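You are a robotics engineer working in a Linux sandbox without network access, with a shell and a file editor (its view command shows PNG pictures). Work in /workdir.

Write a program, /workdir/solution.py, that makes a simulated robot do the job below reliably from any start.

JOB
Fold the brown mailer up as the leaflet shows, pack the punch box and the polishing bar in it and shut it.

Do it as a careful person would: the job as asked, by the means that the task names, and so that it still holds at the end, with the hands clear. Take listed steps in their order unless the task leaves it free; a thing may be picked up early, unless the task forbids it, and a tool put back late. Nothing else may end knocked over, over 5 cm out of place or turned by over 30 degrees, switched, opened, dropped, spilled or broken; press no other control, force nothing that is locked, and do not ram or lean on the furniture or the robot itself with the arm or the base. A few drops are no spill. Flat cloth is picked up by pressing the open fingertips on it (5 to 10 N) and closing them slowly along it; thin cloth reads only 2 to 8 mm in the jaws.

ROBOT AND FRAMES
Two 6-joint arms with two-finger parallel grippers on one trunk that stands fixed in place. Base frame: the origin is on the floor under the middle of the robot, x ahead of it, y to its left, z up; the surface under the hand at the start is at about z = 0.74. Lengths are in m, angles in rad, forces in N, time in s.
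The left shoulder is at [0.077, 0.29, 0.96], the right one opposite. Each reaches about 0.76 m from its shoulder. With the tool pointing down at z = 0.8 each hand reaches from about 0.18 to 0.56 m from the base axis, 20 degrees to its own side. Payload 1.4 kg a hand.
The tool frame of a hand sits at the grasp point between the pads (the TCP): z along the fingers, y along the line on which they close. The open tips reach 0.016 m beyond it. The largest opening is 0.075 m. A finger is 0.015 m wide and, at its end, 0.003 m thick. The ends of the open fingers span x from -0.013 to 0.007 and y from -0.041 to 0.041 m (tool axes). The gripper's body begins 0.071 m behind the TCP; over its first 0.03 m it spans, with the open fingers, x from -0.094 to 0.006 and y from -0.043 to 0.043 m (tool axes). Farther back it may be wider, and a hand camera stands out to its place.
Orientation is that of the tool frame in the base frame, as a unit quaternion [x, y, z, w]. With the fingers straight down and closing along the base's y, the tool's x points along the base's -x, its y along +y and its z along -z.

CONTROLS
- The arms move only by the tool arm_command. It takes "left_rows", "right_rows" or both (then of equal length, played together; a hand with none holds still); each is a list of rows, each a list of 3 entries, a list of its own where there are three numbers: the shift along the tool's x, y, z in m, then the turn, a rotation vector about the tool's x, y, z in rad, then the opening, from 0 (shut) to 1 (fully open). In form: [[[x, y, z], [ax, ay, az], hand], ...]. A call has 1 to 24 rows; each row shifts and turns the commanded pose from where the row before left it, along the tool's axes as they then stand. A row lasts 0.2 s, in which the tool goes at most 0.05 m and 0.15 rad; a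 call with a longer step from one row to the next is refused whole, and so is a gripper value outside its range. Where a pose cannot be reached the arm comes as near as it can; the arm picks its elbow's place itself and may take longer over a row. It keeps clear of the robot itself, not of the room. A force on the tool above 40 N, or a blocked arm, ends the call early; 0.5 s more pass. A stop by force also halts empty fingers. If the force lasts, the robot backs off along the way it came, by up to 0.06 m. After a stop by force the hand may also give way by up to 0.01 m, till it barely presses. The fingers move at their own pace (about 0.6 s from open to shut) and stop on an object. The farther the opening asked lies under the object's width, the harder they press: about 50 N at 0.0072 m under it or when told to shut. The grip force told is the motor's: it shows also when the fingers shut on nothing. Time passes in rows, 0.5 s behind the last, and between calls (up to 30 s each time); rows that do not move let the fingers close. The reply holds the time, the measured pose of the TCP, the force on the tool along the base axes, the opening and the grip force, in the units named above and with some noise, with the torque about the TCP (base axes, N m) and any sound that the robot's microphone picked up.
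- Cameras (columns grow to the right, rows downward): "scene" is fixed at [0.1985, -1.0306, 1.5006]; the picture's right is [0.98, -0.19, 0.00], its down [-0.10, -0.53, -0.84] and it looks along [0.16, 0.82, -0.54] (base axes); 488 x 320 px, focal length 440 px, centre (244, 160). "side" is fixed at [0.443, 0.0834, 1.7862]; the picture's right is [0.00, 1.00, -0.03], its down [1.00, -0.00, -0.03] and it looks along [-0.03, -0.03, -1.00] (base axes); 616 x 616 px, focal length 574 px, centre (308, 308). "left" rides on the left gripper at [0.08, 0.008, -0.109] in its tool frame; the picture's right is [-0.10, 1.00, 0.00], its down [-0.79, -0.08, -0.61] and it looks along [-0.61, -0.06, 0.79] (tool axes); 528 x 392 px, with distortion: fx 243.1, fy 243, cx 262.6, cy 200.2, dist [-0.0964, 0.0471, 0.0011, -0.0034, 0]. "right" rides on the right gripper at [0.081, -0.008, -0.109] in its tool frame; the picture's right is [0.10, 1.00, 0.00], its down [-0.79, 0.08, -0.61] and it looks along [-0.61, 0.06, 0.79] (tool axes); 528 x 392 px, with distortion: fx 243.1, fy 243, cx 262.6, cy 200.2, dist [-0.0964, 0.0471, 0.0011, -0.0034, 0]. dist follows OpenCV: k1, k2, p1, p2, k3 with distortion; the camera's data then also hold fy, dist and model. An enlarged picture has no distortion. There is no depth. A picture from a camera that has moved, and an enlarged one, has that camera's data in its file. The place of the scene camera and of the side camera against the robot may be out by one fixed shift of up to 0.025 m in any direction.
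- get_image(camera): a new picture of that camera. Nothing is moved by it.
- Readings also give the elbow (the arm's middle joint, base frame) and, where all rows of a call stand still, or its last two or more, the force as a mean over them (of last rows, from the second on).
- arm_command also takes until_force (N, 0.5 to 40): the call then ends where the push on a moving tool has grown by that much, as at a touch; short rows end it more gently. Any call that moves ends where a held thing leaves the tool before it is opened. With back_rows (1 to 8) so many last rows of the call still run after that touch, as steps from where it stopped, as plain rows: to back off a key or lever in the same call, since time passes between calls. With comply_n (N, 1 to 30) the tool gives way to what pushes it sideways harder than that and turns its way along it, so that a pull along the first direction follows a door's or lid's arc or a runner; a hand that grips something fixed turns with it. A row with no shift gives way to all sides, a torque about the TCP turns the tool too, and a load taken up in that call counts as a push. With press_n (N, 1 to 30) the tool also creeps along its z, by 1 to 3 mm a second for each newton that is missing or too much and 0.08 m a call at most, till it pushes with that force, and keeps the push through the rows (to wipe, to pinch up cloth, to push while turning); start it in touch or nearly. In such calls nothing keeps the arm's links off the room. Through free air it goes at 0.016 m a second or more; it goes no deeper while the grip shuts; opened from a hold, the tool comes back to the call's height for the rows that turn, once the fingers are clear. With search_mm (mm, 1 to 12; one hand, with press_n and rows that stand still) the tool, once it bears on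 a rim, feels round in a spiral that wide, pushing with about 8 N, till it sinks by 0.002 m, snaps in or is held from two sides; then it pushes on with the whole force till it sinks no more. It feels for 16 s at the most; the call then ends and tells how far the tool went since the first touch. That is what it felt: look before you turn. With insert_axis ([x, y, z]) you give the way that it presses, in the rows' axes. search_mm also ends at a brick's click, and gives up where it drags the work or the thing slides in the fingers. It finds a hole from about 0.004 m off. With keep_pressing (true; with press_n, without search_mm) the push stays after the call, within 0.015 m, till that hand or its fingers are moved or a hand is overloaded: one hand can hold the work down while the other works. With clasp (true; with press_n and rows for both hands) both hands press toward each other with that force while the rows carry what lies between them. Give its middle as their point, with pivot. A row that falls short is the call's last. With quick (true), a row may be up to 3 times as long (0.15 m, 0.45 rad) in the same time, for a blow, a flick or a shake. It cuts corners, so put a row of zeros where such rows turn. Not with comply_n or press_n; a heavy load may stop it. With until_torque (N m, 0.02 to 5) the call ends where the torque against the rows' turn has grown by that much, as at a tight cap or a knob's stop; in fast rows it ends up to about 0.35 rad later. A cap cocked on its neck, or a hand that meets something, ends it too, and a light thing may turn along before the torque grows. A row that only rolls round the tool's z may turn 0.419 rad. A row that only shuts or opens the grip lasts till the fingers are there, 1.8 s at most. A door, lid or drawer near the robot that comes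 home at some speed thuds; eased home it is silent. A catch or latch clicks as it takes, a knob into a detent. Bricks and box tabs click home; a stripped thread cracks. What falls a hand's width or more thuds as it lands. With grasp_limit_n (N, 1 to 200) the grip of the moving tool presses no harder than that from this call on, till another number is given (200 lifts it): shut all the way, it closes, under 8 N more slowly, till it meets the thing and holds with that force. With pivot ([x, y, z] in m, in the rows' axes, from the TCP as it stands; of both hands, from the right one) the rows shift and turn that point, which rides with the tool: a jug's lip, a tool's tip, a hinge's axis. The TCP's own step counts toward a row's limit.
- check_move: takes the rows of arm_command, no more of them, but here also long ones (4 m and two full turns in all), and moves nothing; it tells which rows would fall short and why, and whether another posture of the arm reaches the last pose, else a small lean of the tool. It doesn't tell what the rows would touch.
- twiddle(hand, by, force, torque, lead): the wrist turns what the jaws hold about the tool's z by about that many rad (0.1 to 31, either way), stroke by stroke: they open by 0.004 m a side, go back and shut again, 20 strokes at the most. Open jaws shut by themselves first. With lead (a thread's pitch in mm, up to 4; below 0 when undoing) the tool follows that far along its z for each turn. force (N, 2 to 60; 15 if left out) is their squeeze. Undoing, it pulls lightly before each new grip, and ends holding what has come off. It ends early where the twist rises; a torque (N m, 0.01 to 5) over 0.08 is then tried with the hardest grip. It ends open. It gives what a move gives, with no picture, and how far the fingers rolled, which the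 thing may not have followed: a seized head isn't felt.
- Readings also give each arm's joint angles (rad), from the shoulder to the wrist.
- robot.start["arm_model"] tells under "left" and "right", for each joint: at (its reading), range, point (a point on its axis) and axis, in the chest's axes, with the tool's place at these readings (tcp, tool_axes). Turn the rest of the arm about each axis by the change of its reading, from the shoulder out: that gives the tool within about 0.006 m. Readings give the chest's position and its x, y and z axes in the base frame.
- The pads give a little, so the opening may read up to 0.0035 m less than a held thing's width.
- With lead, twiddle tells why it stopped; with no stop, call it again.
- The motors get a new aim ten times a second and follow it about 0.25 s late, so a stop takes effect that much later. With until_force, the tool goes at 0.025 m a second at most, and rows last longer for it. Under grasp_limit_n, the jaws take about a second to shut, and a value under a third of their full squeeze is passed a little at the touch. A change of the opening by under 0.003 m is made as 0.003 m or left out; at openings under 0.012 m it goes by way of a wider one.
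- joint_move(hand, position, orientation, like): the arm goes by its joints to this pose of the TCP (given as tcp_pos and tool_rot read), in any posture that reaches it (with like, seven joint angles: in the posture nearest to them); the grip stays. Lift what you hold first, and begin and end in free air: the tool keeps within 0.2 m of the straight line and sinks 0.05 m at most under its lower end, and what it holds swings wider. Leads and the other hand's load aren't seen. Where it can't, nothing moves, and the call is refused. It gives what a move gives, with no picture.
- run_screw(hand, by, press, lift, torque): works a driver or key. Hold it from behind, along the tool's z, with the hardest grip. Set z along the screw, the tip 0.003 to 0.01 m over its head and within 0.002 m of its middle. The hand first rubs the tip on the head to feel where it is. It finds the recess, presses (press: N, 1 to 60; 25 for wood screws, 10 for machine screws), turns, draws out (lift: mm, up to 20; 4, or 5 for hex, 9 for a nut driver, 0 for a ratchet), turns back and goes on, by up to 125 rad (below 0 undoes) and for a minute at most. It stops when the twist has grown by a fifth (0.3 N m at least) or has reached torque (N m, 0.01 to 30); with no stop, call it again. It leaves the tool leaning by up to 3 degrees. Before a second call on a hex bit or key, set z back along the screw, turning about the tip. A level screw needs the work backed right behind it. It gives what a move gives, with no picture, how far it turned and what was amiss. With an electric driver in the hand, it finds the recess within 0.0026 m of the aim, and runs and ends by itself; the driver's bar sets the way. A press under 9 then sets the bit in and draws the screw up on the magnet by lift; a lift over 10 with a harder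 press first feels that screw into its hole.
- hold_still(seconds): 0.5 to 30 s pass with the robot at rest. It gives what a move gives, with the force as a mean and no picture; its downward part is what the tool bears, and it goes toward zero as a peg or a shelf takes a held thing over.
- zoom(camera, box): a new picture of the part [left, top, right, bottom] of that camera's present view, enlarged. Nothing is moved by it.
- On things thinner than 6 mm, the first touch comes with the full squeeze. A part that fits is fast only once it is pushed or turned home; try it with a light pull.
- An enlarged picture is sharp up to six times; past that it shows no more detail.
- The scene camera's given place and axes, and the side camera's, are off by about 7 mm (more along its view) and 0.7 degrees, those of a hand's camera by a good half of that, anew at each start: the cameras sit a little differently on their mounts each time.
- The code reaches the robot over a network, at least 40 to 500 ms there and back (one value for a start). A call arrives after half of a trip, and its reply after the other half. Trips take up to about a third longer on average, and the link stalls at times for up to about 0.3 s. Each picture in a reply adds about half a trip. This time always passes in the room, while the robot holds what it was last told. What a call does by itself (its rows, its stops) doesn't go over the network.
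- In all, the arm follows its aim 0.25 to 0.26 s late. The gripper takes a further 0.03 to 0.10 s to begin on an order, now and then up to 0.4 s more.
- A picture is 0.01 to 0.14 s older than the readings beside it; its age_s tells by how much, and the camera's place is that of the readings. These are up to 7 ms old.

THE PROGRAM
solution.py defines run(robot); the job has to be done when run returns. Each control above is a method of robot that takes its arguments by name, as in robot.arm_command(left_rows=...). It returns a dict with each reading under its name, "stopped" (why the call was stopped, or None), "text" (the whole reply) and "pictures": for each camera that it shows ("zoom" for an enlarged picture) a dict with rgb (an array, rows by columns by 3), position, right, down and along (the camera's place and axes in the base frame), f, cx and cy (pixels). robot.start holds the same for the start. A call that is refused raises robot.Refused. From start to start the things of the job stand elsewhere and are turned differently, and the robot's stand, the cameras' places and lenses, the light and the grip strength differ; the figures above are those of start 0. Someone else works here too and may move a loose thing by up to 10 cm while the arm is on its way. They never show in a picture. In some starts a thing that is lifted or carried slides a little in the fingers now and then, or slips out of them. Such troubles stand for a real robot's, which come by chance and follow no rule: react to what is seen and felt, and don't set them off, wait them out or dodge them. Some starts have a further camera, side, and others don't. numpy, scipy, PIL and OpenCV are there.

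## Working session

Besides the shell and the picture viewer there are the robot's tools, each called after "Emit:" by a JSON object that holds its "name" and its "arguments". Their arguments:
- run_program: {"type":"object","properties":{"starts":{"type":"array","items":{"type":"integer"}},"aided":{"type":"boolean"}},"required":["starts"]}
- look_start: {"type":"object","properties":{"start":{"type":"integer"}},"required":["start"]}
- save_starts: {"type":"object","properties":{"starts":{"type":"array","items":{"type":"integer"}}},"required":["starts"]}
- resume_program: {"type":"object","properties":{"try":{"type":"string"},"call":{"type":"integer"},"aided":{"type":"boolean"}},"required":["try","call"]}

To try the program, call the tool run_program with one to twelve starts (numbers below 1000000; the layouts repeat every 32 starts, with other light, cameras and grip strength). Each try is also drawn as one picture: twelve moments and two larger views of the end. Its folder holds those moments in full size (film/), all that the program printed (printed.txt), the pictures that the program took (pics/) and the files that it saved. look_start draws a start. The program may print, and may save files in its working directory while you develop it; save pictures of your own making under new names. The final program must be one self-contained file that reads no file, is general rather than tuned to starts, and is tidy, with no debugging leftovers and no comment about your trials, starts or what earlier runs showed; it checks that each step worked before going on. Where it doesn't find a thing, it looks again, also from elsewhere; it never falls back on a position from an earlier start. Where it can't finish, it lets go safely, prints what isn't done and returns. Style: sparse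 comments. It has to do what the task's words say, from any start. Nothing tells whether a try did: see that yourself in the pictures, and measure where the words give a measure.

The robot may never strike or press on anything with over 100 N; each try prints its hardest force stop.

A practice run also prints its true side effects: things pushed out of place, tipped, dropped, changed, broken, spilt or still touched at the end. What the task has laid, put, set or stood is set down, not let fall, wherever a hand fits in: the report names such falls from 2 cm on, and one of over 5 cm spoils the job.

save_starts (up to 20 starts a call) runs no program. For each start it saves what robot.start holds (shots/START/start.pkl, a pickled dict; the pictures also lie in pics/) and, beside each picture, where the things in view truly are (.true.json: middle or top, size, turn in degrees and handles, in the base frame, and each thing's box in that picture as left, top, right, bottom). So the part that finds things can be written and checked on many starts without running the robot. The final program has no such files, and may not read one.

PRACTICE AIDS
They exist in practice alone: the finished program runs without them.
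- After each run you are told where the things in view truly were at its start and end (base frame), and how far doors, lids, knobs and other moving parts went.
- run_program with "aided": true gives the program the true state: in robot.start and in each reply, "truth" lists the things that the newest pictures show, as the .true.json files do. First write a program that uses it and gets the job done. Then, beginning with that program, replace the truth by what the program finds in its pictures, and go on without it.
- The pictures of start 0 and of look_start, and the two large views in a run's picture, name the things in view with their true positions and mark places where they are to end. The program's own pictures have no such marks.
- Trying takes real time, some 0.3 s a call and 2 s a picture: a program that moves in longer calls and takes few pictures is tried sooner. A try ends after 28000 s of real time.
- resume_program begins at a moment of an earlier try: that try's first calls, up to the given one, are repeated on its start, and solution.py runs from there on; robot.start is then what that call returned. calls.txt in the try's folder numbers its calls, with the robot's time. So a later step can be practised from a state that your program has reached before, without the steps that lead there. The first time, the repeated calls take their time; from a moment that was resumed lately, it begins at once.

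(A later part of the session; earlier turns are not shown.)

```bash
cd /workdir; python3 mk.py final; (Q=1 python3 dry.py $(seq 0 15) > a.txt 2>&1 &  Q=1 python3 dry.py $(seq 16 31) > b.txt 2>&1 ; wait); cat a.txt b.txt | grep -v joint | cut -c1-200 | head -120
```

```text
0 0.25 ok 249 calls 710 s 101 pics cpu 10
    park pun -5->[0.48 0.37 0.  ] 40
    park pol -5->[  0.3   -0.31 -90.  ] 41
1 0.25 ok 243 calls 699 s 97 pics cpu 9
    park pun -5->[  0.3    0.33 -90.  ] 46
    park pol -5->[ 0.39 -0.35  0.  ] 35
2 0.25 ok 249 calls 713 s 101 pics cpu 10
    park pun -5->[  0.3    0.25 -60.  ] 33
    park pol 18->[ 0.47 -0.42  0.  ] 40
3 0.4 ok 248 calls 712 s 101 pics cpu 10
    park pun -5->[  0.65   0.36 -30.  ] 42
    park pol -5->[ 0.69 -0.29  0.  ] 33
4 0.3 ok 240 calls 687 s 97 pics cpu 10
    park pun -5->[0.49 0.37 0.  ] 40
    park pol -5->[ 0.61 -0.37 30.  ] 40
5 0.2 ok 246 calls 709 s 101 pics cpu 10
    park pun -5->[0.49 0.37 0.  ] 40
    park pol -5->[  0.25  -0.27 -90.  ] 38
6 0.2 ok 247 calls 717 s 101 pics cpu 10
    park pun -5->[  0.26   0.28 -90.  ] 33
    park pol -5->[  0.32  -0.37 -60.  ] 38
7 0.25 ok 233 calls 668 s 96 pics cpu 9
    park pol -5->[  0.3   -0.31 -90.  ] 41
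8 0.3 ok 249 calls 715 s 101 pics cpu 10
    park pun 19->[ 0.43  0.36 60.  ] 37
    park pol -5->[  0.32  -0.3  -90.  ] 38
9 0.3 ok 245 calls 717 s 100 pics cpu 10
    park pol -5->[ 0.64 -0.35 30.  ] 38
10 0.2 ok 244 calls 709 s 100 pics cpu 10
    park pun -5->[  0.29   0.3  -90.  ] 35
11 0.35 ok 240 calls 692 s 96 pics cpu 10
    park pun -5->[0.67 0.34 0.  ] 35
12 0.35 ok 247 calls 716 s 101 pics cpu 11
    park pun -5->[0.52 0.4  0.  ] 36
    park pol -5->[ 0.69 -0.31  0.  ] 37
13 0.3 ok 248 calls 711 s 101 pics cpu 10
    park pun -5->[  0.53   0.43 -30.  ] 39
    park pol -5->[ 0.4  -0.32  0.  ] 34
14 0.35 ok 249 calls 714 s 101 pics cpu 11
    park pun -5->[0.67 0.34 0.  ] 35
    park pol -5->[ 0.52 -0.42 30.  ] 36
15 0.3 ok 251 calls 720 s 101 pics cpu 10
    park pun -5->[  0.56   0.39 -30.  ] 37
    park pol -5->[  0.41  -0.34 -30.  ] 36
16 0.35 ok 247 calls 726 s 101 pics cpu 11
    park pun -5->[0.67 0.34 0.  ] 35
    park pol -5->[ 0.54 -0.41 30.  ] 35
17 0.35 ok 249 calls 718 s 101 pics cpu 10
    park pun -5->[  0.66   0.34 -30.  ] 40
    park pol -5->[ 0.57 -0.37  0.  ] 40
18 0.25 ok 248 calls 706 s 101 pics cpu 10
    park pun 12->[  0.54   0.39 -30.  ] 36
    park pol -5->[ 0.39 -0.35  0.  ] 35
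19 0.3 ok 246 calls 700 s 97 pics cpu 10
    park pun -5->[  0.34   0.24 -90.  ] 17
    park pol -5->[  0.4   -0.39 -30.  ] 36
20 0.25 ok 252 calls 720 s 104 pics cpu 9
    park pun -5->[  0.3    0.25 -60.  ] 33
21 0.2 ok 245 calls 712 s 97 pics cpu 10
    park pun -5->[  0.26   0.28 -90.  ] 33
    park pol -5->[  0.31  -0.34 -90.  ] 35
22 0.3 ok 249 calls 714 s 101 pics cpu 11
    park pun -5->[0.4  0.34 0.  ] 30
    park pol -5->[ 0.58 -0.4  30.  ] 39
23 0.2 ok 253 calls 718 s 102 pics cpu 13
    park pun -5->[  0.29   0.35 -90.  ] 37
    park pol -5->[ 0.31 -0.34 60.  ] 13
    park pol 18->NONE
    park pol 20->[ 0.29 -0.31 60.  ] 43
24 0.3 ok 249 calls 714 s 101 pics cpu 10
    park pun -5->[  0.61   0.37 -30.  ] 41
    park pol -5->[  0.41  -0.34 -30.  ] 36
25 0.3 ok 247 calls 701 s 97 pics cpu 10
    park pun -5->[0.4  0.26 0.  ] 18
    park pol -5->[  0.38  -0.46 -60.  ] 37
26 0.2 ok 242 calls 698 s 100 pics cpu 9
    park pun -5->[  0.26   0.28 -90.  ] 33
27 0.3 ok 252 calls 732 s 101 pics cpu 10
    park pun -5->[0.5 0.4 0. ] 36
    park pol -5->[  0.32  -0.27 -90.  ] 39
28 0.3 ok 242 calls 689 s 97 pics cpu 10
    park pun -5->[0.4  0.34 0.  ] 29
    park pol -5->[ 0.53 -0.41 30.  ] 35
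29 0.3 ok 252 calls 727 s 101 pics cpu 10
    park pun -5->[0.62 0.38 0.  ] 41
    park pol -5->[ 0.61 -0.37 30.  ] 40
30 0.25 ok 246 calls 697 s 100 pics cpu 8
    park pol -5->[  0.3   -0.27 -90.  ] 37
31 0.25 ok 252 calls 719 s 101 pics cpu 10
    park pun -5->[0.51 0.37 0.  ] 40
    park pol -5->[  0.3   -0.31 -90.  ] 41
```

```bash
cd /workdir; cp -r src bak/src_080; python3 mk.py tries=4; cat dev/hook.py | head -80
```

```text
# ================================================================ development hook
import base64, pickle, traceback, time, builtins
np.set_printoptions(precision=1, suppress=True, linewidth=250)
LONG = {'front': 'front wall', 'back': 'back wall', 'lid': 'lid', 'tuck': 'tuck flap'}
MID = {'front': (0, -76.8), 'back': (0, 77.2), 'lid': (0, 152.4), 'tuck': (0, 224)}
for n_, w_, s_ in (('L', 'left', -1), ('R', 'right', 1)):
    for k_, v_, m_ in (('front_ear', 'front ear', (95.5, -75.5)), ('back_ear', 'back ear', (95.5, 75.5)), ('outer', 'outer wall', (108, 0)),
                       ('top', 'wall top', (140.8, 0)), ('inner', 'inner wall', (172.9, 0)), ('wing', 'lid wing', (88.3, 152.3))):
        LONG[k_ + n_] = w_ + ' ' + v_
        MID[k_ + n_] = (s_ * m_[0], m_[1])
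LONG = {k: 'brown mailer ' + v for k, v in LONG.items()}
SHORT = {k: k.replace('front_ear', 'fe').replace('back_ear', 'be').replace('outer', 'o').replace('inner', 'i').replace('top', 't').replace('wing', 'w') for k in NAMES}


def true_state(T, fresh=None):
    m = T['brown mailer']
    creases = [T[LONG[k]]['now'] if LONG[k] in T else 0 for k in NAMES[1:]]
    M = Mailer([0, 0, 0, *creases])
    names = [k for k in NAMES[1:] if LONG[k] in (fresh or T)]
    src = np.array([[0, 0]] + [M.at(*MID[k], 0, k)[:2] for k in names])
    dst = np.array([m['centre'][:2]] + [T[LONG[k]]['centre'][:2] for k in names])
    w = np.array([2.] + [1 if abs(M.axes[M.index(k)][2, 2]) > .99 else .3 for k in names])[:, None]
    x = least_squares(lambda x: np.r_[((src @ about(UP, x[2])[:2, :2].T + x[:2] - dst) * w).ravel(), .0015 * (x[2] - m['yaw'])], [*m['centre'][:2], m['yaw']]).x
    return np.r_[x, creases]


def short(state, ref=None, tol=1.5):
    s = f'{state[0] * 1e3:.0f},{state[1] * 1e3:.0f},{state[2]:.1f}'
    return s + ''.join(f' {SHORT[k]}={v:.0f}' for i, (k, v) in enumerate(zip(NAMES[1:], state[3:])) if abs(v - (0 if ref is None else ref[3 + i])) > tol)


class Spy:
    def __init__(s, robot):
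        s.robot, s.start, s.n, s.T, s.fresh, s.job = robot, robot.start, 0, {}, {}, None
        s.trace, s.last, s.frame, s.t = open('trace.txt', 'w'), np.zeros(19), (ZERO, ZERO), 0
        s.items, s.Refused = {}, robot.Refused
        s.see(robot.start)

    def see(s, r):
        s.t = r.get('time', s.t)
        if r.get('truth'):
            s.fresh = {t['name']: t for t in r['truth']}
            s.T.update(s.fresh)

    def cal(s, pose):
        a, b = s.frame
        turn = b[2] - a[2]
        return vec(*(b[:2] + about(UP, turn)[:2, :2] @ (vec(*pose[:2]) - a[:2])), wrap(pose[2] + turn))

    def state(s):
        if 'brown mailer' not in s.T:
            return None
        st = true_state(s.T, s.fresh)
        st[:3] = s.cal(st[:3])
        return st

    def tilt(s):
        g = lambda ks, sg: next((f"{np.degrees(np.arcsin(s.fresh[LONG[k]]['axis'][2] * e)):.0f}" for k, e in zip(ks, sg) if LONG[k] in s.fresh), '?')
        return f" tilt{s.T['brown mailer']['tilt']}(u{g(('back', 'front', 'lid', 'tuck'), (1, -1, 1, 1))},v{g(('outerL', 'outerR', 'innerL', 'innerR'), (1, -1, 1, -1))})"

    def __getattr__(s, name):
        def call(**a):
            r = getattr(s.robot, name)(**a)
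            s.n += 1
            s.see(r)
            w = '<'.join(f'{f.name}:{f.lineno - OFFSET if f.lineno > OFFSET else ""}' for f in traceback.extract_stack()[::-1]
                         if f.filename == traceback.extract_stack()[-1].filename and f.name not in ('call', 'go', 'achieve', 'work', 'run', '<lambda>', '<listcomp>', '<module>', 'picture', 'glance', 'act'))
            x = f'#{s.n} {s.t:.0f}s {w}'
            LOG['wall'].append((s.n, name, s.t, time.time(), time.process_time()))
            if name in ('arm_command', 'hold_still', 'joint_move'):
                st = s.state()
                if st is not None:
                    t = s.T['brown mailer']
                    x += ' | ' + short(st, s.last) + (s.tilt() if t['tilt'] else '')
                    s.last = np.where(np.abs(st - s.last) > 1.5, st, s.last)
                    for k in ITEM_HALF:
                        if k in s.T and np.abs((p := vec(*vec(*s.T[k]['centre']) * 1e3, s.T[k]['yaw'], s.T[k].get('tilt', 0))) - s.items.get(k, 0)).max() > 2.5:
                            s.items[k] = p
```

Emit:
{"name": "run_program", "arguments": {"starts": [3223,3205,2015,2004,3238,3253,3255,3258], "aided": true}}

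```text
start 3223: the program ran to its end; ended at 835 s after 417 calls; force stops 0; side effects: none; picture: runs/080_start3223/film.png
truly, at the start (base frame, m): brown mailer middle [0.351, -0.106, 0.741], turned 118.0 degrees; punch box middle [0.314, 0.319, 0.748], turned -155.0 degrees; brown mailer inside top [0.347, -0.108, 0.743], turned 118.0 degrees; polishing bar middle [0.294, -0.307, 0.748], turned -124.0 degrees; brown mailer left back ear middle [0.329, -0.226, 0.741], turned to 0.0 degrees (shut 90.0, open 0.0); brown mailer left lid wing middle [0.258, -0.256, 0.741], turned to 0.0 degrees (shut 90.0, open 0.0); brown mailer back wall middle [0.283, -0.142, 0.741], turned to -0.0 degrees (shut 90.0, open 0.0); brown mailer left outer wall middle [0.402, -0.201, 0.741], turned to -0.0 degrees (shut 90.0, open 0.0); brown mailer left wall top middle [0.417, -0.23, 0.741], turned to -0.0 degrees (shut 90.0, open 0.0); brown mailer lid middle [0.216, -0.178, 0.741], turned to -0.0 degrees (shut 90.0, open 0.0); brown mailer left inner wall middle [0.432, -0.258, 0.741], turned to -0.0 degrees (shut 90.0, open 0.0); brown mailer tuck flap middle [0.153, -0.212, 0.741], turned to -0.0 degrees (shut 90.0, open 0.0); brown mailer left front ear middle [0.462, -0.154, 0.741], turned to -0.0 degrees (shut 90.0, open 0.0); battery cell middle [0.525, 0.585, 0.765], turned 90.0 degrees; brown mailer right back ear middle [0.239, -0.057, 0.741], turned to 0.0 degrees (shut 90.0, open 0.0); brown mailer right lid wing middle [0.175, -0.1, 0.741], turned to 0.0 degrees (shut 90.0, open 0.0)
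truly, at the end (base frame, m): brown mailer middle [0.414, -0.005, 0.741], turned -84.0 degrees; punch box middle [0.419, -0.003, 0.751], turned 99.0 degrees; brown mailer inside top [0.418, -0.004, 0.743], turned -84.0 degrees; polishing bar middle [0.416, -0.003, 0.768], turned -87.0 degrees; brown mailer left wall top middle [0.406, 0.07, 0.8], turned to 93.5 degrees (shut 90.0, open 0.0); brown mailer right wall top middle [0.421, -0.08, 0.8], turned to 92.4 degrees (shut 90.0, open 0.0); brown mailer left front ear middle [0.379, 0.067, 0.77], turned to 89.4 degrees (shut 90.0, open 0.0); brown mailer right front ear middle [0.394, -0.082, 0.77], turned to 89.4 degrees (shut 90.0, open 0.0); brown mailer left outer wall middle [0.406, 0.073, 0.771], turned to 89.5 degrees (shut 90.0, open 0.0); brown mailer left inner wall middle [0.407, 0.066, 0.771], turned to 85.8 degrees (shut 90.0, open 0.0); brown mailer left lid wing middle [0.409, 0.062, 0.777], turned to 91.1 degrees (shut 90.0, open 0.0); brown mailer right outer wall middle [0.421, -0.083, 0.771], turned to 89.5 degrees (shut 90.0, open 0.0); brown mailer left back ear middle [0.432, 0.073, 0.769], turned to 89.4 degrees (shut 90.0, open 0.0); brown mailer right inner wall middle [0.421, -0.076, 0.771], turned to 86.9 degrees (shut 90.0, open 0.0); brown mailer right lid wing middle [0.422, -0.07, 0.777], turned to 92.8 degrees (shut 90.0, open 0.0); brown mailer right back ear middle [0.447, -0.077, 0.769], turned to 89.4 degrees (shut 90.0, open 0.0)
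truly, parts that move: brown mailer left back ear turns from 90 (shut) to 0 (open) degrees: 0 at the start, -1 to 154.2 on the way, 89.4 at the end; brown mailer left lid wing turns from 90 (shut) to 0 (open) degrees: 0 at the start, -1.2 to 160.3 on the way, 91.1 at the end; brown mailer back wall turns from 90 (shut) to 0 (open) degrees: -0 at the start, -0.2 to 133.9 on the way, 91.3 at the end; brown mailer left outer wall turns from 90 (shut) to 0 (open) degrees: -0 at the start, -0.1 to 90.4 on the way, 89.5 at the end; brown mailer left wall top turns from 90 (shut) to 0 (open) degrees: -0 at the start, -0 to 98.7 on the way, 93.5 at the end; brown mailer lid turns from 90 (shut) to 0 (open) degrees: -0 at the start, -4.1 to 91.5 on the way, 91.5 at the end; brown mailer left inner wall turns from 90 (shut) to 0 (open) degrees: -0 at the start, -0 to 111.4 on the way, 85.8 at the end; brown mailer tuck flap turns from 90 (shut) to 0 (open) degrees: -0 at the start, -11.2 to 130.1 on the way, 88.1 at the end
#49 survey 359,-100,119.1 edge 0.206 widths 0.476 0.390 ['scene', 'side']  true 351,-106,118.2 pun err [ 0.6 -2.4  0.1] pol err [ 0.7  1.6 -0.1]
#274 look 435,0,-94.7 front=81 share 0.79 ERR -1,-1,0.1 front=-8 (0.0s)
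#415 look 421,2,-83.5 tuck=105 wR=76 share 0.95 ERR 1,-0,-0.2 tuck=17 wR=-17 (4.1s)
#415 824s stage 13 shut the lid: ok in 1

start 3205: the program ran to its end; ended at 818 s after 399 calls; force stops 0; side effects: none; picture: runs/080_start3205/film.png
truly, at the start (base frame, m): brown mailer middle [0.386, 0.104, 0.741], turned -166.0 degrees; punch box middle [0.497, 0.287, 0.748], turned 179.0 degrees; brown mailer inside top [0.387, 0.1, 0.743], turned -166.0 degrees; polishing bar middle [0.269, -0.239, 0.748], turned 76.0 degrees; brown mailer right back ear middle [0.312, 0.007, 0.741], turned to 0.0 degrees (shut 90.0, open 0.0); brown mailer right lid wing middle [0.337, -0.065, 0.741], turned to 0.0 degrees (shut 90.0, open 0.0); brown mailer right wall top middle [0.25, 0.07, 0.741], turned to -0.0 degrees (shut 90.0, open 0.0); brown mailer right inner wall middle [0.219, 0.062, 0.741], turned to -0.0 degrees (shut 90.0, open 0.0); brown mailer right outer wall middle [0.281, 0.078, 0.741], turned to -0.0 degrees (shut 90.0, open 0.0); brown mailer back wall middle [0.405, 0.029, 0.741], turned to -0.0 degrees (shut 90.0, open 0.0); brown mailer lid middle [0.423, -0.044, 0.741], turned to -0.0 degrees (shut 90.0, open 0.0); brown mailer tuck flap middle [0.44, -0.114, 0.741], turned to -0.0 degrees (shut 90.0, open 0.0); brown mailer right front ear middle [0.275, 0.154, 0.741], turned to -0.0 degrees (shut 90.0, open 0.0); brown mailer front wall middle [0.368, 0.178, 0.741], turned to 0.0 degrees (shut 90.0, open 0.0); brown mailer left front ear middle [0.461, 0.2, 0.741], turned to -0.0 degrees (shut 90.0, open 0.0); brown mailer left lid wing middle [0.509, -0.023, 0.741], turned to 0.0 degrees (shut 90.0, open 0.0)
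truly, at the end (base frame, m): brown mailer middle [0.414, 0.006, 0.741], turned -83.0 degrees; punch box middle [0.418, 0.011, 0.751], turned 100.0 degrees; brown mailer inside top [0.418, 0.006, 0.743], turned -83.0 degrees; polishing bar middle [0.417, 0.007, 0.768], turned -87.0 degrees; brown mailer left wall top middle [0.405, 0.08, 0.8], turned to 93.9 degrees (shut 90.0, open 0.0); brown mailer right wall top middle [0.423, -0.069, 0.8], turned to 92.6 degrees (shut 90.0, open 0.0); brown mailer left front ear middle [0.378, 0.077, 0.77], turned to 89.4 degrees (shut 90.0, open 0.0); brown mailer left outer wall middle [0.405, 0.084, 0.771], turned to 89.5 degrees (shut 90.0, open 0.0); brown mailer right front ear middle [0.396, -0.072, 0.77], turned to 89.4 degrees (shut 90.0, open 0.0); brown mailer left inner wall middle [0.406, 0.077, 0.771], turned to 85.4 degrees (shut 90.0, open 0.0); brown mailer left lid wing middle [0.408, 0.072, 0.777], turned to 91.1 degrees (shut 90.0, open 0.0); brown mailer right outer wall middle [0.423, -0.072, 0.771], turned to 89.5 degrees (shut 90.0, open 0.0); brown mailer left back ear middle [0.431, 0.083, 0.769], turned to 89.4 degrees (shut 90.0, open 0.0); brown mailer right inner wall middle [0.422, -0.065, 0.771], turned to 86.7 degrees (shut 90.0, open 0.0); brown mailer right lid wing middle [0.423, -0.06, 0.777], turned to 91.8 degrees (shut 90.0, open 0.0); brown mailer right back ear middle [0.449, -0.066, 0.769], turned to 89.4 degrees (shut 90.0, open 0.0)
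truly, parts that move: brown mailer right back ear turns from 90 (shut) to 0 (open) degrees: 0 at the start, 0 to 151.3 on the way, 89.4 at the end; brown mailer right lid wing turns from 90 (shut) to 0 (open) degrees: 0 at the start, -5 to 160.9 on the way, 91.8 at the end; brown mailer right wall top turns from 90 (shut) to 0 (open) degrees: -0 at the start, -0 to 94.9 on the way, 92.6 at the end; brown mailer right inner wall turns from 90 (shut) to 0 (open) degrees: -0 at the start, -0 to 111.6 on the way, 86.7 at the end; brown mailer right outer wall turns from 90 (shut) to 0 (open) degrees: -0 at the start, -0.1 to 90.3 on the way, 89.5 at the end; brown mailer back wall turns from 90 (shut) to 0 (open) degrees: -0 at the start, -0.4 to 134 on the way, 91.3 at the end; brown mailer lid turns from 90 (shut) to 0 (open) degrees: -0 at the start, -5.7 to 91.5 on the way, 91.5 at the end; brown mailer tuck flap turns from 90 (shut) to 0 (open) degrees: -0 at the start, -11.4 to 129.5 on the way, 88.1 at the end
#47 survey 397,100,-166.6 edge 0.208 widths 0.468 0.402 ['scene', 'side']  true 386,104,-166.1 pun err [  -0.4   -0.4 -360.4] pol err [  0.9   3.3 180. ]
#397 810s stage 13 shut the lid: ok in 1

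start 2015: the program ran to its end; ended at 892 s after 389 calls; force stops 0; side effects: none; picture: runs/080_start2015/film.png
truly, at the start (base frame, m): brown mailer middle [0.4, 0.038, 0.741], turned -93.0 degrees; punch box middle [0.505, 0.28, 0.748], turned 7.0 degrees; brown mailer inside top [0.404, 0.038, 0.743], turned -93.0 degrees; polishing bar middle [0.36, -0.219, 0.748], turned -171.0 degrees; brown mailer right front ear middle [0.319, -0.053, 0.741], turned to -0.0 degrees (shut 90.0, open 0.0); battery cover middle [0.48, 0.685, 0.77], turned -90.0 degrees; brown mailer right wall top middle [0.392, -0.102, 0.741], turned to -0.0 degrees (shut 90.0, open 0.0); brown mailer right inner wall middle [0.39, -0.134, 0.741], turned to -0.0 degrees (shut 90.0, open 0.0); brown mailer right outer wall middle [0.394, -0.069, 0.741], turned to -0.0 degrees (shut 90.0, open 0.0); brown mailer front wall middle [0.323, 0.043, 0.741], turned to 0.0 degrees (shut 90.0, open 0.0); battery cell middle [0.575, 0.585, 0.765], turned 90.0 degrees; battery cell middle [0.575, 0.64, 0.765], turned 90.0 degrees; brown mailer right back ear middle [0.47, -0.061, 0.741], turned to 0.0 degrees (shut 90.0, open 0.0); brown mailer left front ear middle [0.33, 0.138, 0.741], turned to -0.0 degrees (shut 90.0, open 0.0); brown mailer back wall middle [0.477, 0.034, 0.741], turned to -0.0 degrees (shut 90.0, open 0.0); cell block middle [0.605, 0.64, 0.748], turned -90.0 degrees
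truly, at the end (base frame, m): brown mailer middle [0.429, 0.003, 0.741], turned -86.0 degrees; punch box middle [0.434, 0.005, 0.751], turned -82.0 degrees; brown mailer inside top [0.433, 0.003, 0.743], turned -86.0 degrees; polishing bar middle [0.433, 0.002, 0.768], turned 92.0 degrees; brown mailer left wall top middle [0.423, 0.078, 0.8], turned to 93.3 degrees (shut 90.0, open 0.0); brown mailer right wall top middle [0.435, -0.072, 0.8], turned to 92.8 degrees (shut 90.0, open 0.0); brown mailer right front ear middle [0.407, -0.074, 0.77], turned to 89.4 degrees (shut 90.0, open 0.0); brown mailer left front ear middle [0.396, 0.076, 0.77], turned to 89.4 degrees (shut 90.0, open 0.0); brown mailer left outer wall middle [0.423, 0.081, 0.771], turned to 89.5 degrees (shut 90.0, open 0.0); brown mailer right outer wall middle [0.435, -0.075, 0.771], turned to 89.5 degrees (shut 90.0, open 0.0); brown mailer left inner wall middle [0.423, 0.074, 0.771], turned to 86.0 degrees (shut 90.0, open 0.0); brown mailer left lid wing middle [0.425, 0.07, 0.777], turned to 90.5 degrees (shut 90.0, open 0.0); brown mailer right inner wall middle [0.434, -0.068, 0.771], turned to 86.5 degrees (shut 90.0, open 0.0); brown mailer right lid wing middle [0.435, -0.062, 0.777], turned to 95.8 degrees (shut 90.0, open 0.0); brown mailer left back ear middle [0.449, 0.08, 0.769], turned to 89.4 degrees (shut 90.0, open 0.0); brown mailer right back ear middle [0.461, -0.07, 0.769], turned to 89.4 degrees (shut 90.0, open 0.0)
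truly, parts that move: brown mailer right front ear turns from 90 (shut) to 0 (open) degrees: -0 at the start, -0.8 to 162.7 on the way, 89.4 at the end; brown mailer right wall top turns from 90 (shut) to 0 (open) degrees: -0 at the start, -0 to 94.8 on the way, 92.8 at the end; brown mailer right inner wall turns from 90 (shut) to 0 (open) degrees: -0 at the start, -0 to 110.4 on the way, 86.5 at the end; brown mailer right outer wall turns from 90 (shut) to 0 (open) degrees: -0 at the start, -0.1 to 90.3 on the way, 89.5 at the end; brown mailer front wall turns from 90 (shut) to 0 (open) degrees: 0 at the start, 0 to 134.9 on the way, 89.1 at the end; brown mailer right back ear turns from 90 (shut) to 0 (open) degrees: 0 at the start, 0 to 155.5 on the way, 89.4 at the end; brown mailer left front ear turns from 90 (shut) to 0 (open) degrees: -0 at the start, -2.9 to 162.4 on the way, 89.4 at the end; brown mailer back wall turns from 90 (shut) to 0 (open) degrees: -0 at the start, -0.2 to 133.5 on the way, 91.3 at the end
#47 survey 392,37,-93.5 edge 0.242 widths 0.466 0.400 ['scene', 'side']  true 400,38,-93.2 pun err [-0.8 -1.4  0.1] pol err [  0.7   1.2 180. ]
#387 882s stage 13 shut the lid: ok in 1

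start 2004: the program ran to its end; ended at 949 s after 421 calls; force stops 0; side effects: none; picture: runs/080_start2004/film.png
truly, at the start (base frame, m): brown mailer middle [0.467, -0.207, 0.741], turned 10.0 degrees; punch box middle [0.412, 0.25, 0.748], turned 5.0 degrees; brown mailer inside top [0.466, -0.203, 0.743], turned 10.0 degrees; polishing bar middle [0.427, -0.44, 0.748], turned -121.0 degrees; brown mailer left lid wing middle [0.354, -0.072, 0.741], turned to 0.0 degrees (shut 90.0, open 0.0); brown mailer tuck flap middle [0.429, 0.014, 0.741], turned to -0.0 degrees (shut 90.0, open 0.0); brown mailer lid middle [0.441, -0.057, 0.741], turned to -0.0 degrees (shut 90.0, open 0.0); brown mailer left back ear middle [0.36, -0.149, 0.741], turned to 0.0 degrees (shut 90.0, open 0.0); white tray middle [0.45, -0.71, 0.752], turned -90.0 degrees; brown mailer back wall middle [0.454, -0.131, 0.741], turned to -0.0 degrees (shut 90.0, open 0.0); brown mailer right lid wing middle [0.528, -0.042, 0.741], turned to 0.0 degrees (shut 90.0, open 0.0); brown mailer left wall top middle [0.328, -0.231, 0.741], turned to -0.0 degrees (shut 90.0, open 0.0); brown mailer left inner wall middle [0.297, -0.236, 0.741], turned to -0.0 degrees (shut 90.0, open 0.0); brown mailer left outer wall middle [0.361, -0.225, 0.741], turned to -0.0 degrees (shut 90.0, open 0.0); brown mailer right back ear middle [0.548, -0.117, 0.741], turned to 0.0 degrees (shut 90.0, open 0.0); brown mailer left front ear middle [0.386, -0.297, 0.741], turned to -0.0 degrees (shut 90.0, open 0.0)
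truly, at the end (base frame, m): brown mailer middle [0.429, -0.006, 0.741], turned -85.0 degrees; punch box middle [0.435, -0.001, 0.751], turned -82.0 degrees; brown mailer inside top [0.433, -0.005, 0.743], turned -85.0 degrees; polishing bar middle [0.434, -0.001, 0.768], turned -89.0 degrees; brown mailer left wall top middle [0.423, 0.069, 0.8], turned to 93.2 degrees (shut 90.0, open 0.0); brown mailer right wall top middle [0.436, -0.081, 0.8], turned to 93.2 degrees (shut 90.0, open 0.0); brown mailer left front ear middle [0.396, 0.067, 0.77], turned to 89.4 degrees (shut 90.0, open 0.0); brown mailer left outer wall middle [0.423, 0.073, 0.771], turned to 89.5 degrees (shut 90.0, open 0.0); brown mailer right front ear middle [0.409, -0.083, 0.77], turned to 89.4 degrees (shut 90.0, open 0.0); brown mailer left inner wall middle [0.423, 0.065, 0.771], turned to 86.1 degrees (shut 90.0, open 0.0); brown mailer left lid wing middle [0.425, 0.061, 0.777], turned to 91.8 degrees (shut 90.0, open 0.0); brown mailer right outer wall middle [0.436, -0.084, 0.771], turned to 89.5 degrees (shut 90.0, open 0.0); brown mailer left back ear middle [0.449, 0.071, 0.769], turned to 89.4 degrees (shut 90.0, open 0.0); brown mailer right inner wall middle [0.435, -0.077, 0.771], turned to 86.1 degrees (shut 90.0, open 0.0); brown mailer right lid wing middle [0.437, -0.071, 0.777], turned to 92.8 degrees (shut 90.0, open 0.0); brown mailer right back ear middle [0.462, -0.078, 0.769], turned to 89.4 degrees (shut 90.0, open 0.0)
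truly, parts that move: brown mailer left lid wing turns from 90 (shut) to 0 (open) degrees: 0 at the start, -1 to 160.1 on the way, 91.8 at the end; brown mailer tuck flap turns from 90 (shut) to 0 (open) degrees: -0 at the start, -12.3 to 128.4 on the way, 88.1 at the end; brown mailer lid turns from 90 (shut) to 0 (open) degrees: -0 at the start, -1.4 to 91.5 on the way, 91.5 at the end; brown mailer left back ear turns from 90 (shut) to 0 (open) degrees: 0 at the start, 0 to 153.2 on the way, 89.4 at the end; brown mailer back wall turns from 90 (shut) to 0 (open) degrees: -0 at the start, -0.2 to 131.2 on the way, 91.3 at the end; brown mailer right lid wing turns from 90 (shut) to 0 (open) degrees: 0 at the start, 0 to 162.8 on the way, 92.8 at the end; brown mailer left wall top turns from 90 (shut) to 0 (open) degrees: -0 at the start, -0 to 98.7 on the way, 93.2 at the end; brown mailer left inner wall turns from 90 (shut) to 0 (open) degrees: -0 at the start, -0 to 109.8 on the way, 86.1 at the end
#47 survey 474,-199,10.7 edge 0.254 widths 0.328 0.538 ['scene', 'side']  true 467,-207,9.8 pun err [  -0.7   -2.8 -183.1] pol err [-0.1  3.7 -0. ]
#132 254s stage 1 raise the lid: ok in 2
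#419 937s stage 13 shut the lid: ok in 1

start 3238: the program ran to its end; ended at 904 s after 391 calls; force stops 0; side effects: none; picture: runs/080_start3238/film.png
truly, at the start (base frame, m): brown mailer middle [0.346, -0.051, 0.741], turned -134.0 degrees; punch box middle [0.283, 0.164, 0.748], turned 22.0 degrees; brown mailer inside top [0.349, -0.053, 0.743], turned -134.0 degrees; polishing bar middle [0.333, -0.348, 0.748], turned 156.0 degrees; brown mailer right lid wing middle [0.396, -0.22, 0.741], turned to 0.0 degrees (shut 90.0, open 0.0); brown mailer right back ear middle [0.335, -0.172, 0.741], turned to 0.0 degrees (shut 90.0, open 0.0); brown mailer right inner wall middle [0.227, -0.176, 0.741], turned to -0.0 degrees (shut 90.0, open 0.0); brown mailer right wall top middle [0.249, -0.153, 0.741], turned to -0.0 degrees (shut 90.0, open 0.0); brown mailer right outer wall middle [0.272, -0.129, 0.741], turned to -0.0 degrees (shut 90.0, open 0.0); brown mailer lid middle [0.457, -0.156, 0.741], turned to -0.0 degrees (shut 90.0, open 0.0); battery cover middle [0.43, 0.585, 0.77], turned -90.0 degrees; brown mailer back wall middle [0.402, -0.104, 0.741], turned to -0.0 degrees (shut 90.0, open 0.0); brown mailer tuck flap middle [0.509, -0.205, 0.741], turned to -0.0 degrees (shut 90.0, open 0.0); battery cell middle [0.525, 0.485, 0.765], turned 90.0 degrees; brown mailer right front ear middle [0.226, -0.068, 0.741], turned to -0.0 degrees (shut 90.0, open 0.0); battery cell middle [0.525, 0.54, 0.765], turned 90.0 degrees
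truly, at the end (base frame, m): brown mailer middle [0.434, -0.004, 0.741], turned -84.0 degrees; punch box middle [0.437, -0.001, 0.751], turned -84.0 degrees; brown mailer inside top [0.438, -0.003, 0.743], turned -84.0 degrees; polishing bar middle [0.438, -0.004, 0.768], turned -85.0 degrees; brown mailer left wall top middle [0.427, 0.071, 0.8], turned to 92.9 degrees (shut 90.0, open 0.0); brown mailer left front ear middle [0.4, 0.068, 0.77], turned to 89.4 degrees (shut 90.0, open 0.0); brown mailer right wall top middle [0.442, -0.078, 0.8], turned to 93.4 degrees (shut 90.0, open 0.0); brown mailer left outer wall middle [0.426, 0.075, 0.771], turned to 89.5 degrees (shut 90.0, open 0.0); brown mailer left inner wall middle [0.427, 0.068, 0.771], turned to 86.4 degrees (shut 90.0, open 0.0); brown mailer left lid wing middle [0.429, 0.063, 0.777], turned to 91.5 degrees (shut 90.0, open 0.0); brown mailer right front ear middle [0.415, -0.081, 0.77], turned to 89.4 degrees (shut 90.0, open 0.0); brown mailer left back ear middle [0.453, 0.074, 0.769], turned to 89.4 degrees (shut 90.0, open 0.0); brown mailer right outer wall middle [0.442, -0.082, 0.771], turned to 89.5 degrees (shut 90.0, open 0.0); brown mailer right inner wall middle [0.441, -0.075, 0.771], turned to 85.9 degrees (shut 90.0, open 0.0); brown mailer right lid wing middle [0.443, -0.069, 0.777], turned to 93.3 degrees (shut 90.0, open 0.0); battery cell middle [0.525, 0.485, 0.765], turned 90.0 degrees
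truly, parts that move: brown mailer right lid wing turns from 90 (shut) to 0 (open) degrees: 0 at the start, 0 to 162.9 on the way, 93.3 at the end; brown mailer right back ear turns from 90 (shut) to 0 (open) degrees: 0 at the start, 0 to 147.2 on the way, 89.4 at the end; brown mailer right inner wall turns from 90 (shut) to 0 (open) degrees: -0 at the start, -0 to 111 on the way, 85.9 at the end; brown mailer right wall top turns from 90 (shut) to 0 (open) degrees: -0 at the start, -0 to 95.2 on the way, 93.4 at the end; brown mailer right outer wall turns from 90 (shut) to 0 (open) degrees: -0 at the start, -0.1 to 90.4 on the way, 89.5 at the end; brown mailer lid turns from 90 (shut) to 0 (open) degrees: -0 at the start, -0.6 to 91.5 on the way, 91.5 at the end; brown mailer back wall turns from 90 (shut) to 0 (open) degrees: -0 at the start, -0.2 to 134.2 on the way, 91.3 at the end; brown mailer tuck flap turns from 90 (shut) to 0 (open) degrees: -0 at the start, -11.1 to 124.1 on the way, 88.1 at the end
#47 survey 342,-45,-132.7 edge 0.194 widths 0.376 0.488 ['scene', 'side']  true 346,-51,-133.6 pun err [ 0.9 -1.6 -0.1] pol err [  -0.1    3.  -179. ]
#389 894s stage 13 shut the lid: ok in 1

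start 3253: the program ran to its end; ended at 844 s after 384 calls; force stops 0; side effects: none; picture: runs/080_start3253/film.png
truly, at the start (base frame, m): brown mailer middle [0.416, -0.013, 0.741], turned 149.0 degrees; punch box middle [0.363, 0.238, 0.748], turned -128.0 degrees; brown mailer inside top [0.414, -0.016, 0.743], turned 149.0 degrees; polishing bar middle [0.341, -0.309, 0.748], turned 11.0 degrees; brown mailer lid middle [0.338, -0.144, 0.741], turned to -0.0 degrees (shut 90.0, open 0.0); brown mailer right wall top middle [0.295, 0.059, 0.741], turned to -0.0 degrees (shut 90.0, open 0.0); brown mailer right outer wall middle [0.323, 0.042, 0.741], turned to -0.0 degrees (shut 90.0, open 0.0); brown mailer right front ear middle [0.372, 0.101, 0.741], turned to -0.0 degrees (shut 90.0, open 0.0); brown mailer right inner wall middle [0.267, 0.075, 0.741], turned to -0.0 degrees (shut 90.0, open 0.0); brown mailer left lid wing middle [0.414, -0.189, 0.741], turned to 0.0 degrees (shut 90.0, open 0.0); brown mailer tuck flap middle [0.302, -0.206, 0.741], turned to -0.0 degrees (shut 90.0, open 0.0); brown mailer back wall middle [0.377, -0.079, 0.741], turned to -0.0 degrees (shut 90.0, open 0.0); brown mailer left back ear middle [0.46, -0.127, 0.741], turned to 0.0 degrees (shut 90.0, open 0.0); brown mailer right lid wing middle [0.262, -0.099, 0.741], turned to 0.0 degrees (shut 90.0, open 0.0); brown mailer right back ear middle [0.295, -0.029, 0.741], turned to 0.0 degrees (shut 90.0, open 0.0); brown mailer front wall middle [0.455, 0.053, 0.741], turned to 0.0 degrees (shut 90.0, open 0.0)
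truly, at the end (base frame, m): brown mailer middle [0.43, -0.002, 0.741], turned -85.0 degrees; punch box middle [0.432, 0.002, 0.751], turned 96.0 degrees; brown mailer inside top [0.434, -0.001, 0.743], turned -85.0 degrees; polishing bar middle [0.434, -0.003, 0.768], turned 93.0 degrees; brown mailer left wall top middle [0.423, 0.073, 0.8], turned to 93.7 degrees (shut 90.0, open 0.0); brown mailer right wall top middle [0.437, -0.077, 0.8], turned to 93.2 degrees (shut 90.0, open 0.0); brown mailer left front ear middle [0.396, 0.071, 0.77], turned to 89.4 degrees (shut 90.0, open 0.0); brown mailer right front ear middle [0.409, -0.079, 0.77], turned to 89.4 degrees (shut 90.0, open 0.0); brown mailer left outer wall middle [0.423, 0.077, 0.771], turned to 89.5 degrees (shut 90.0, open 0.0); brown mailer left inner wall middle [0.423, 0.069, 0.771], turned to 85.6 degrees (shut 90.0, open 0.0); brown mailer left lid wing middle [0.425, 0.065, 0.777], turned to 90.3 degrees (shut 90.0, open 0.0); brown mailer right outer wall middle [0.437, -0.08, 0.771], turned to 89.5 degrees (shut 90.0, open 0.0); brown mailer right inner wall middle [0.436, -0.073, 0.771], turned to 86.1 degrees (shut 90.0, open 0.0); brown mailer right lid wing middle [0.438, -0.068, 0.777], turned to 90.6 degrees (shut 90.0, open 0.0); brown mailer left back ear middle [0.449, 0.076, 0.769], turned to 89.4 degrees (shut 90.0, open 0.0); brown mailer right back ear middle [0.463, -0.074, 0.769], turned to 89.4 degrees (shut 90.0, open 0.0)
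truly, parts that move: brown mailer lid turns from 90 (shut) to 0 (open) degrees: -0 at the start, -2.2 to 91.5 on the way, 91.5 at the end; brown mailer right wall top turns from 90 (shut) to 0 (open) degrees: -0 at the start, -0.2 to 95.2 on the way, 93.2 at the end; brown mailer right outer wall turns from 90 (shut) to 0 (open) degrees: -0 at the start, -0.1 to 90.4 on the way, 89.5 at the end; brown mailer right front ear turns from 90 (shut) to 0 (open) degrees: -0 at the start, -1.5 to 162.2 on the way, 89.4 at the end; brown mailer right inner wall turns from 90 (shut) to 0 (open) degrees: -0 at the start, -0.1 to 110.8 on the way, 86.1 at the end; brown mailer left lid wing turns from 90 (shut) to 0 (open) degrees: 0 at the start, -0.7 to 158.3 on the way, 90.3 at the end; brown mailer tuck flap turns from 90 (shut) to 0 (open) degrees: -0 at the start, -11.4 to 129.1 on the way, 88.1 at the end; brown mailer back wall turns from 90 (shut) to 0 (open) degrees: -0 at the start, -0.1 to 133.7 on the way, 91.3 at the end
#47 survey 417,-12,149.9 edge 0.202 widths 0.370 0.494 ['scene', 'side']  true 416,-13,149.3 pun err [-0.6  0.8  0.6] pol err [ 0.8  4.2 -0.9]
#382 look 431,-1,-84.1 back=92 tuck=86 wL=46 share 0.86 ERR 0,-0,0.2 wL=-44 (4.4s)
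#382 830s stage 13 shut the lid: ok in 1

start 3255: the program ran to its end; ended at 978 s after 444 calls; force stops 1, the hardest at 40 N; side effects: none; picture: runs/080_start3255/film.png
truly, at the start (base frame, m): brown mailer middle [0.351, -0.106, 0.741], turned 118.0 degrees; punch box middle [0.314, 0.319, 0.748], turned -155.0 degrees; brown mailer inside top [0.347, -0.108, 0.743], turned 118.0 degrees; polishing bar middle [0.294, -0.307, 0.748], turned -124.0 degrees; white tray middle [0.4, -0.56, 0.752], turned -90.0 degrees; brown mailer left lid wing middle [0.258, -0.256, 0.741], turned to 0.0 degrees (shut 90.0, open 0.0); battery cell middle [0.525, 0.585, 0.765], turned 90.0 degrees; battery cover middle [0.43, 0.685, 0.77], turned -90.0 degrees; battery cell middle [0.525, 0.64, 0.765], turned 90.0 degrees; brown mailer left back ear middle [0.329, -0.226, 0.741], turned to 0.0 degrees (shut 90.0, open 0.0); brown mailer tuck flap middle [0.153, -0.212, 0.741], turned to -0.0 degrees (shut 90.0, open 0.0); brown mailer left inner wall middle [0.432, -0.258, 0.741], turned to -0.0 degrees (shut 90.0, open 0.0); brown mailer lid middle [0.216, -0.178, 0.741], turned to -0.0 degrees (shut 90.0, open 0.0); cell block middle [0.555, 0.64, 0.748], turned -90.0 degrees; brown mailer left wall top middle [0.417, -0.23, 0.741], turned to -0.0 degrees (shut 90.0, open 0.0); battery cell middle [0.525, 0.695, 0.765], turned 90.0 degrees
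truly, at the end (base frame, m): brown mailer middle [0.414, -0.001, 0.741], turned -89.0 degrees; punch box middle [0.417, -0.001, 0.751], turned 96.0 degrees; brown mailer inside top [0.418, -0.001, 0.743], turned -89.0 degrees; polishing bar middle [0.415, -0.002, 0.768], turned -93.0 degrees; brown mailer left wall top middle [0.412, 0.074, 0.8], turned to 93.6 degrees (shut 90.0, open 0.0); brown mailer left front ear middle [0.385, 0.074, 0.77], turned to 89.4 degrees (shut 90.0, open 0.0); brown mailer right wall top middle [0.416, -0.076, 0.8], turned to 92.5 degrees (shut 90.0, open 0.0); brown mailer left outer wall middle [0.412, 0.078, 0.771], turned to 89.5 degrees (shut 90.0, open 0.0); brown mailer left inner wall middle [0.412, 0.071, 0.771], turned to 85.6 degrees (shut 90.0, open 0.0); brown mailer left lid wing middle [0.414, 0.066, 0.777], turned to 90.5 degrees (shut 90.0, open 0.0); brown mailer right front ear middle [0.389, -0.077, 0.77], turned to 89.4 degrees (shut 90.0, open 0.0); brown mailer right outer wall middle [0.416, -0.079, 0.771], turned to 89.5 degrees (shut 90.0, open 0.0); brown mailer left back ear middle [0.438, 0.075, 0.769], turned to 89.4 degrees (shut 90.0, open 0.0); brown mailer right inner wall middle [0.416, -0.072, 0.771], turned to 86.8 degrees (shut 90.0, open 0.0); brown mailer right lid wing middle [0.417, -0.067, 0.777], turned to 91.5 degrees (shut 90.0, open 0.0); brown mailer right back ear middle [0.442, -0.075, 0.769], turned to 89.4 degrees (shut 90.0, open 0.0)
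truly, parts that move: brown mailer left lid wing turns from 90 (shut) to 0 (open) degrees: 0 at the start, -0.7 to 158.4 on the way, 90.5 at the end; brown mailer left back ear turns from 90 (shut) to 0 (open) degrees: 0 at the start, -0.6 to 151.8 on the way, 89.4 at the end; brown mailer tuck flap turns from 90 (shut) to 0 (open) degrees: -0 at the start, -11.3 to 128.5 on the way, 88.1 at the end; brown mailer left inner wall turns from 90 (shut) to 0 (open) degrees: -0 at the start, -0 to 110.8 on the way, 85.6 at the end; brown mailer lid turns from 90 (shut) to 0 (open) degrees: -0 at the start, -2.3 to 91.5 on the way, 91.5 at the end; brown mailer left wall top turns from 90 (shut) to 0 (open) degrees: -0 at the start, -0 to 99.4 on the way, 93.6 at the end; brown mailer right inner wall turns from 90 (shut) to 0 (open) degrees: -0 at the start, -0 to 112.2 on the way, 86.8 at the end; brown mailer right wall top turns from 90 (shut) to 0 (open) degrees: -0 at the start, -0.1 to 95 on the way, 92.5 at the end
#48 survey 358,-99,119.1 edge 0.204 widths 0.486 0.390 ['scene', 'side']  true 351,-106,118.2 pun err [0.4 7.5 1.4] pol err [  0.3   1.8 179.8]
#213 lock the right side wall: stopped in row 8 (right hand): the force on the tool passed its limit at 40 N (the readings are from after the stop); the commanded pose is now the measured one
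#222 look 358,-28,-82.0 back=73 lid=10 oR=51 tR=56 iR=54 share 0.89 ERR 1,0,0.1 oR=-38 tR=9 iR=-9 (8.3s)
#274 604s stage 6 lock the right side wall: ok in 2
#442 look 420,5,-87.5 tuck=96 wR=113 share 0.91 ERR 0,-1,0.3 tuck=8 wR=21 (4.0s)
#442 967s stage 13 shut the lid: ok in 1

start 3258: the program ran to its end; ended at 738 s after 394 calls; force stops 0; side effects: none; picture: runs/080_start3258/film.png
truly, at the start (base frame, m): brown mailer middle [0.385, -0.123, 0.741], turned -106.0 degrees; punch box middle [0.369, 0.161, 0.748], turned -42.0 degrees; brown mailer inside top [0.389, -0.124, 0.743], turned -106.0 degrees; polishing bar middle [0.305, -0.412, 0.748], turned -90.0 degrees; brown mailer left front ear middle [0.338, -0.011, 0.741], turned to -0.0 degrees (shut 90.0, open 0.0); brown mailer front wall middle [0.311, -0.102, 0.741], turned to 0.0 degrees (shut 90.0, open 0.0); brown mailer left outer wall middle [0.414, -0.019, 0.741], turned to -0.0 degrees (shut 90.0, open 0.0); brown mailer left wall top middle [0.423, 0.012, 0.741], turned to -0.0 degrees (shut 90.0, open 0.0); brown mailer right wall top middle [0.347, -0.259, 0.741], turned to -0.0 degrees (shut 90.0, open 0.0); brown mailer right inner wall middle [0.338, -0.29, 0.741], turned to -0.0 degrees (shut 90.0, open 0.0); brown mailer right outer wall middle [0.356, -0.227, 0.741], turned to -0.0 degrees (shut 90.0, open 0.0); brown mailer left inner wall middle [0.432, 0.043, 0.741], turned to -0.0 degrees (shut 90.0, open 0.0); brown mailer right front ear middle [0.287, -0.195, 0.741], turned to -0.0 degrees (shut 90.0, open 0.0); brown mailer right back ear middle [0.432, -0.236, 0.741], turned to 0.0 degrees (shut 90.0, open 0.0); brown mailer left back ear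 middle [0.484, -0.052, 0.741], turned to 0.0 degrees (shut 90.0, open 0.0); brown mailer right lid wing middle [0.508, -0.249, 0.741], turned to 0.0 degrees (shut 90.0, open 0.0)
truly, at the end (base frame, m): brown mailer middle [0.432, -0.048, 0.741], turned -66.0 degrees; punch box middle [0.212, 0.247, 0.748], turned -78.0 degrees; brown mailer inside top [0.435, -0.047, 0.743], turned -66.0 degrees; polishing bar middle [0.305, -0.412, 0.748], turned -90.0 degrees; brown mailer right wall top middle [0.462, -0.117, 0.8], turned to 93.0 degrees (shut 90.0, open 0.0); brown mailer right lid wing middle [0.506, -0.112, 0.846], turned to -0.1 degrees (shut 90.0, open 0.0); brown mailer right front ear middle [0.437, -0.128, 0.769], turned to 89.4 degrees (shut 90.0, open 0.0); brown mailer left lid wing middle [0.435, 0.05, 0.846], turned to 0.2 degrees (shut 90.0, open 0.0); brown mailer tuck flap middle [0.464, -0.034, 0.917], turned to -0.2 degrees (shut 90.0, open 0.0); brown mailer right outer wall middle [0.463, -0.12, 0.771], turned to 89.5 degrees (shut 90.0, open 0.0); brown mailer right inner wall middle [0.46, -0.114, 0.771], turned to 86.3 degrees (shut 90.0, open 0.0); brown mailer front wall middle [0.388, -0.067, 0.771], turned to 90.5 degrees (shut 90.0, open 0.0); brown mailer right back ear middle [0.486, -0.107, 0.769], turned to 89.4 degrees (shut 90.0, open 0.0); brown mailer lid middle [0.47, -0.031, 0.846], turned to 4.9 degrees (shut 90.0, open 0.0); brown mailer left wall top middle [0.402, 0.021, 0.8], turned to 94.1 degrees (shut 90.0, open 0.0); brown mailer left outer wall middle [0.4, 0.024, 0.771], turned to 89.6 degrees (shut 90.0, open 0.0)
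truly, parts that move: brown mailer left front ear turns from 90 (shut) to 0 (open) degrees: -0 at the start, -1.5 to 163.2 on the way, 89.4 at the end; brown mailer front wall turns from 90 (shut) to 0 (open) degrees: 0 at the start, 0 to 134.8 on the way, 90.5 at the end; brown mailer left outer wall turns from 90 (shut) to 0 (open) degrees: -0 at the start, -0.1 to 90.5 on the way, 89.6 at the end; brown mailer left wall top turns from 90 (shut) to 0 (open) degrees: -0 at the start, -0 to 99.2 on the way, 94.1 at the end; brown mailer right wall top turns from 90 (shut) to 0 (open) degrees: -0 at the start, -0.1 to 95.1 on the way, 93 at the end; brown mailer right inner wall turns from 90 (shut) to 0 (open) degrees: -0 at the start, -0.1 to 111.3 on the way, 86.3 at the end; brown mailer right outer wall turns from 90 (shut) to 0 (open) degrees: -0 at the start, -0.1 to 90.4 on the way, 89.5 at the end; brown mailer left inner wall turns from 90 (shut) to 0 (open) degrees: -0 at the start, -0 to 108.9 on the way, 85.2 at the end
#47 survey 379,-121,-105.3 edge 0.194 widths 0.372 0.492 ['scene', 'side']  true 385,-123,-105.7 pun err [  0.2  -0.7 358.9] pol err [0.1 2.3 0. ]
#300 pack the punch box: row 9 (row 9: the arm would meet the robot's body; short by 0.003 m and 0.0 rad)
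#329 pack the punch box: the punch box cannot be taken
#357 pack the punch box: the punch box cannot be taken
#384 pack the punch box: the punch box cannot be taken
#391 730s stage 8 pack the punch box: FAILED in 4
#391 not done: pack the punch box, pack the polishing bar, fold the right wing, fold the tuck flap, fold the left wing, shut the lid
```

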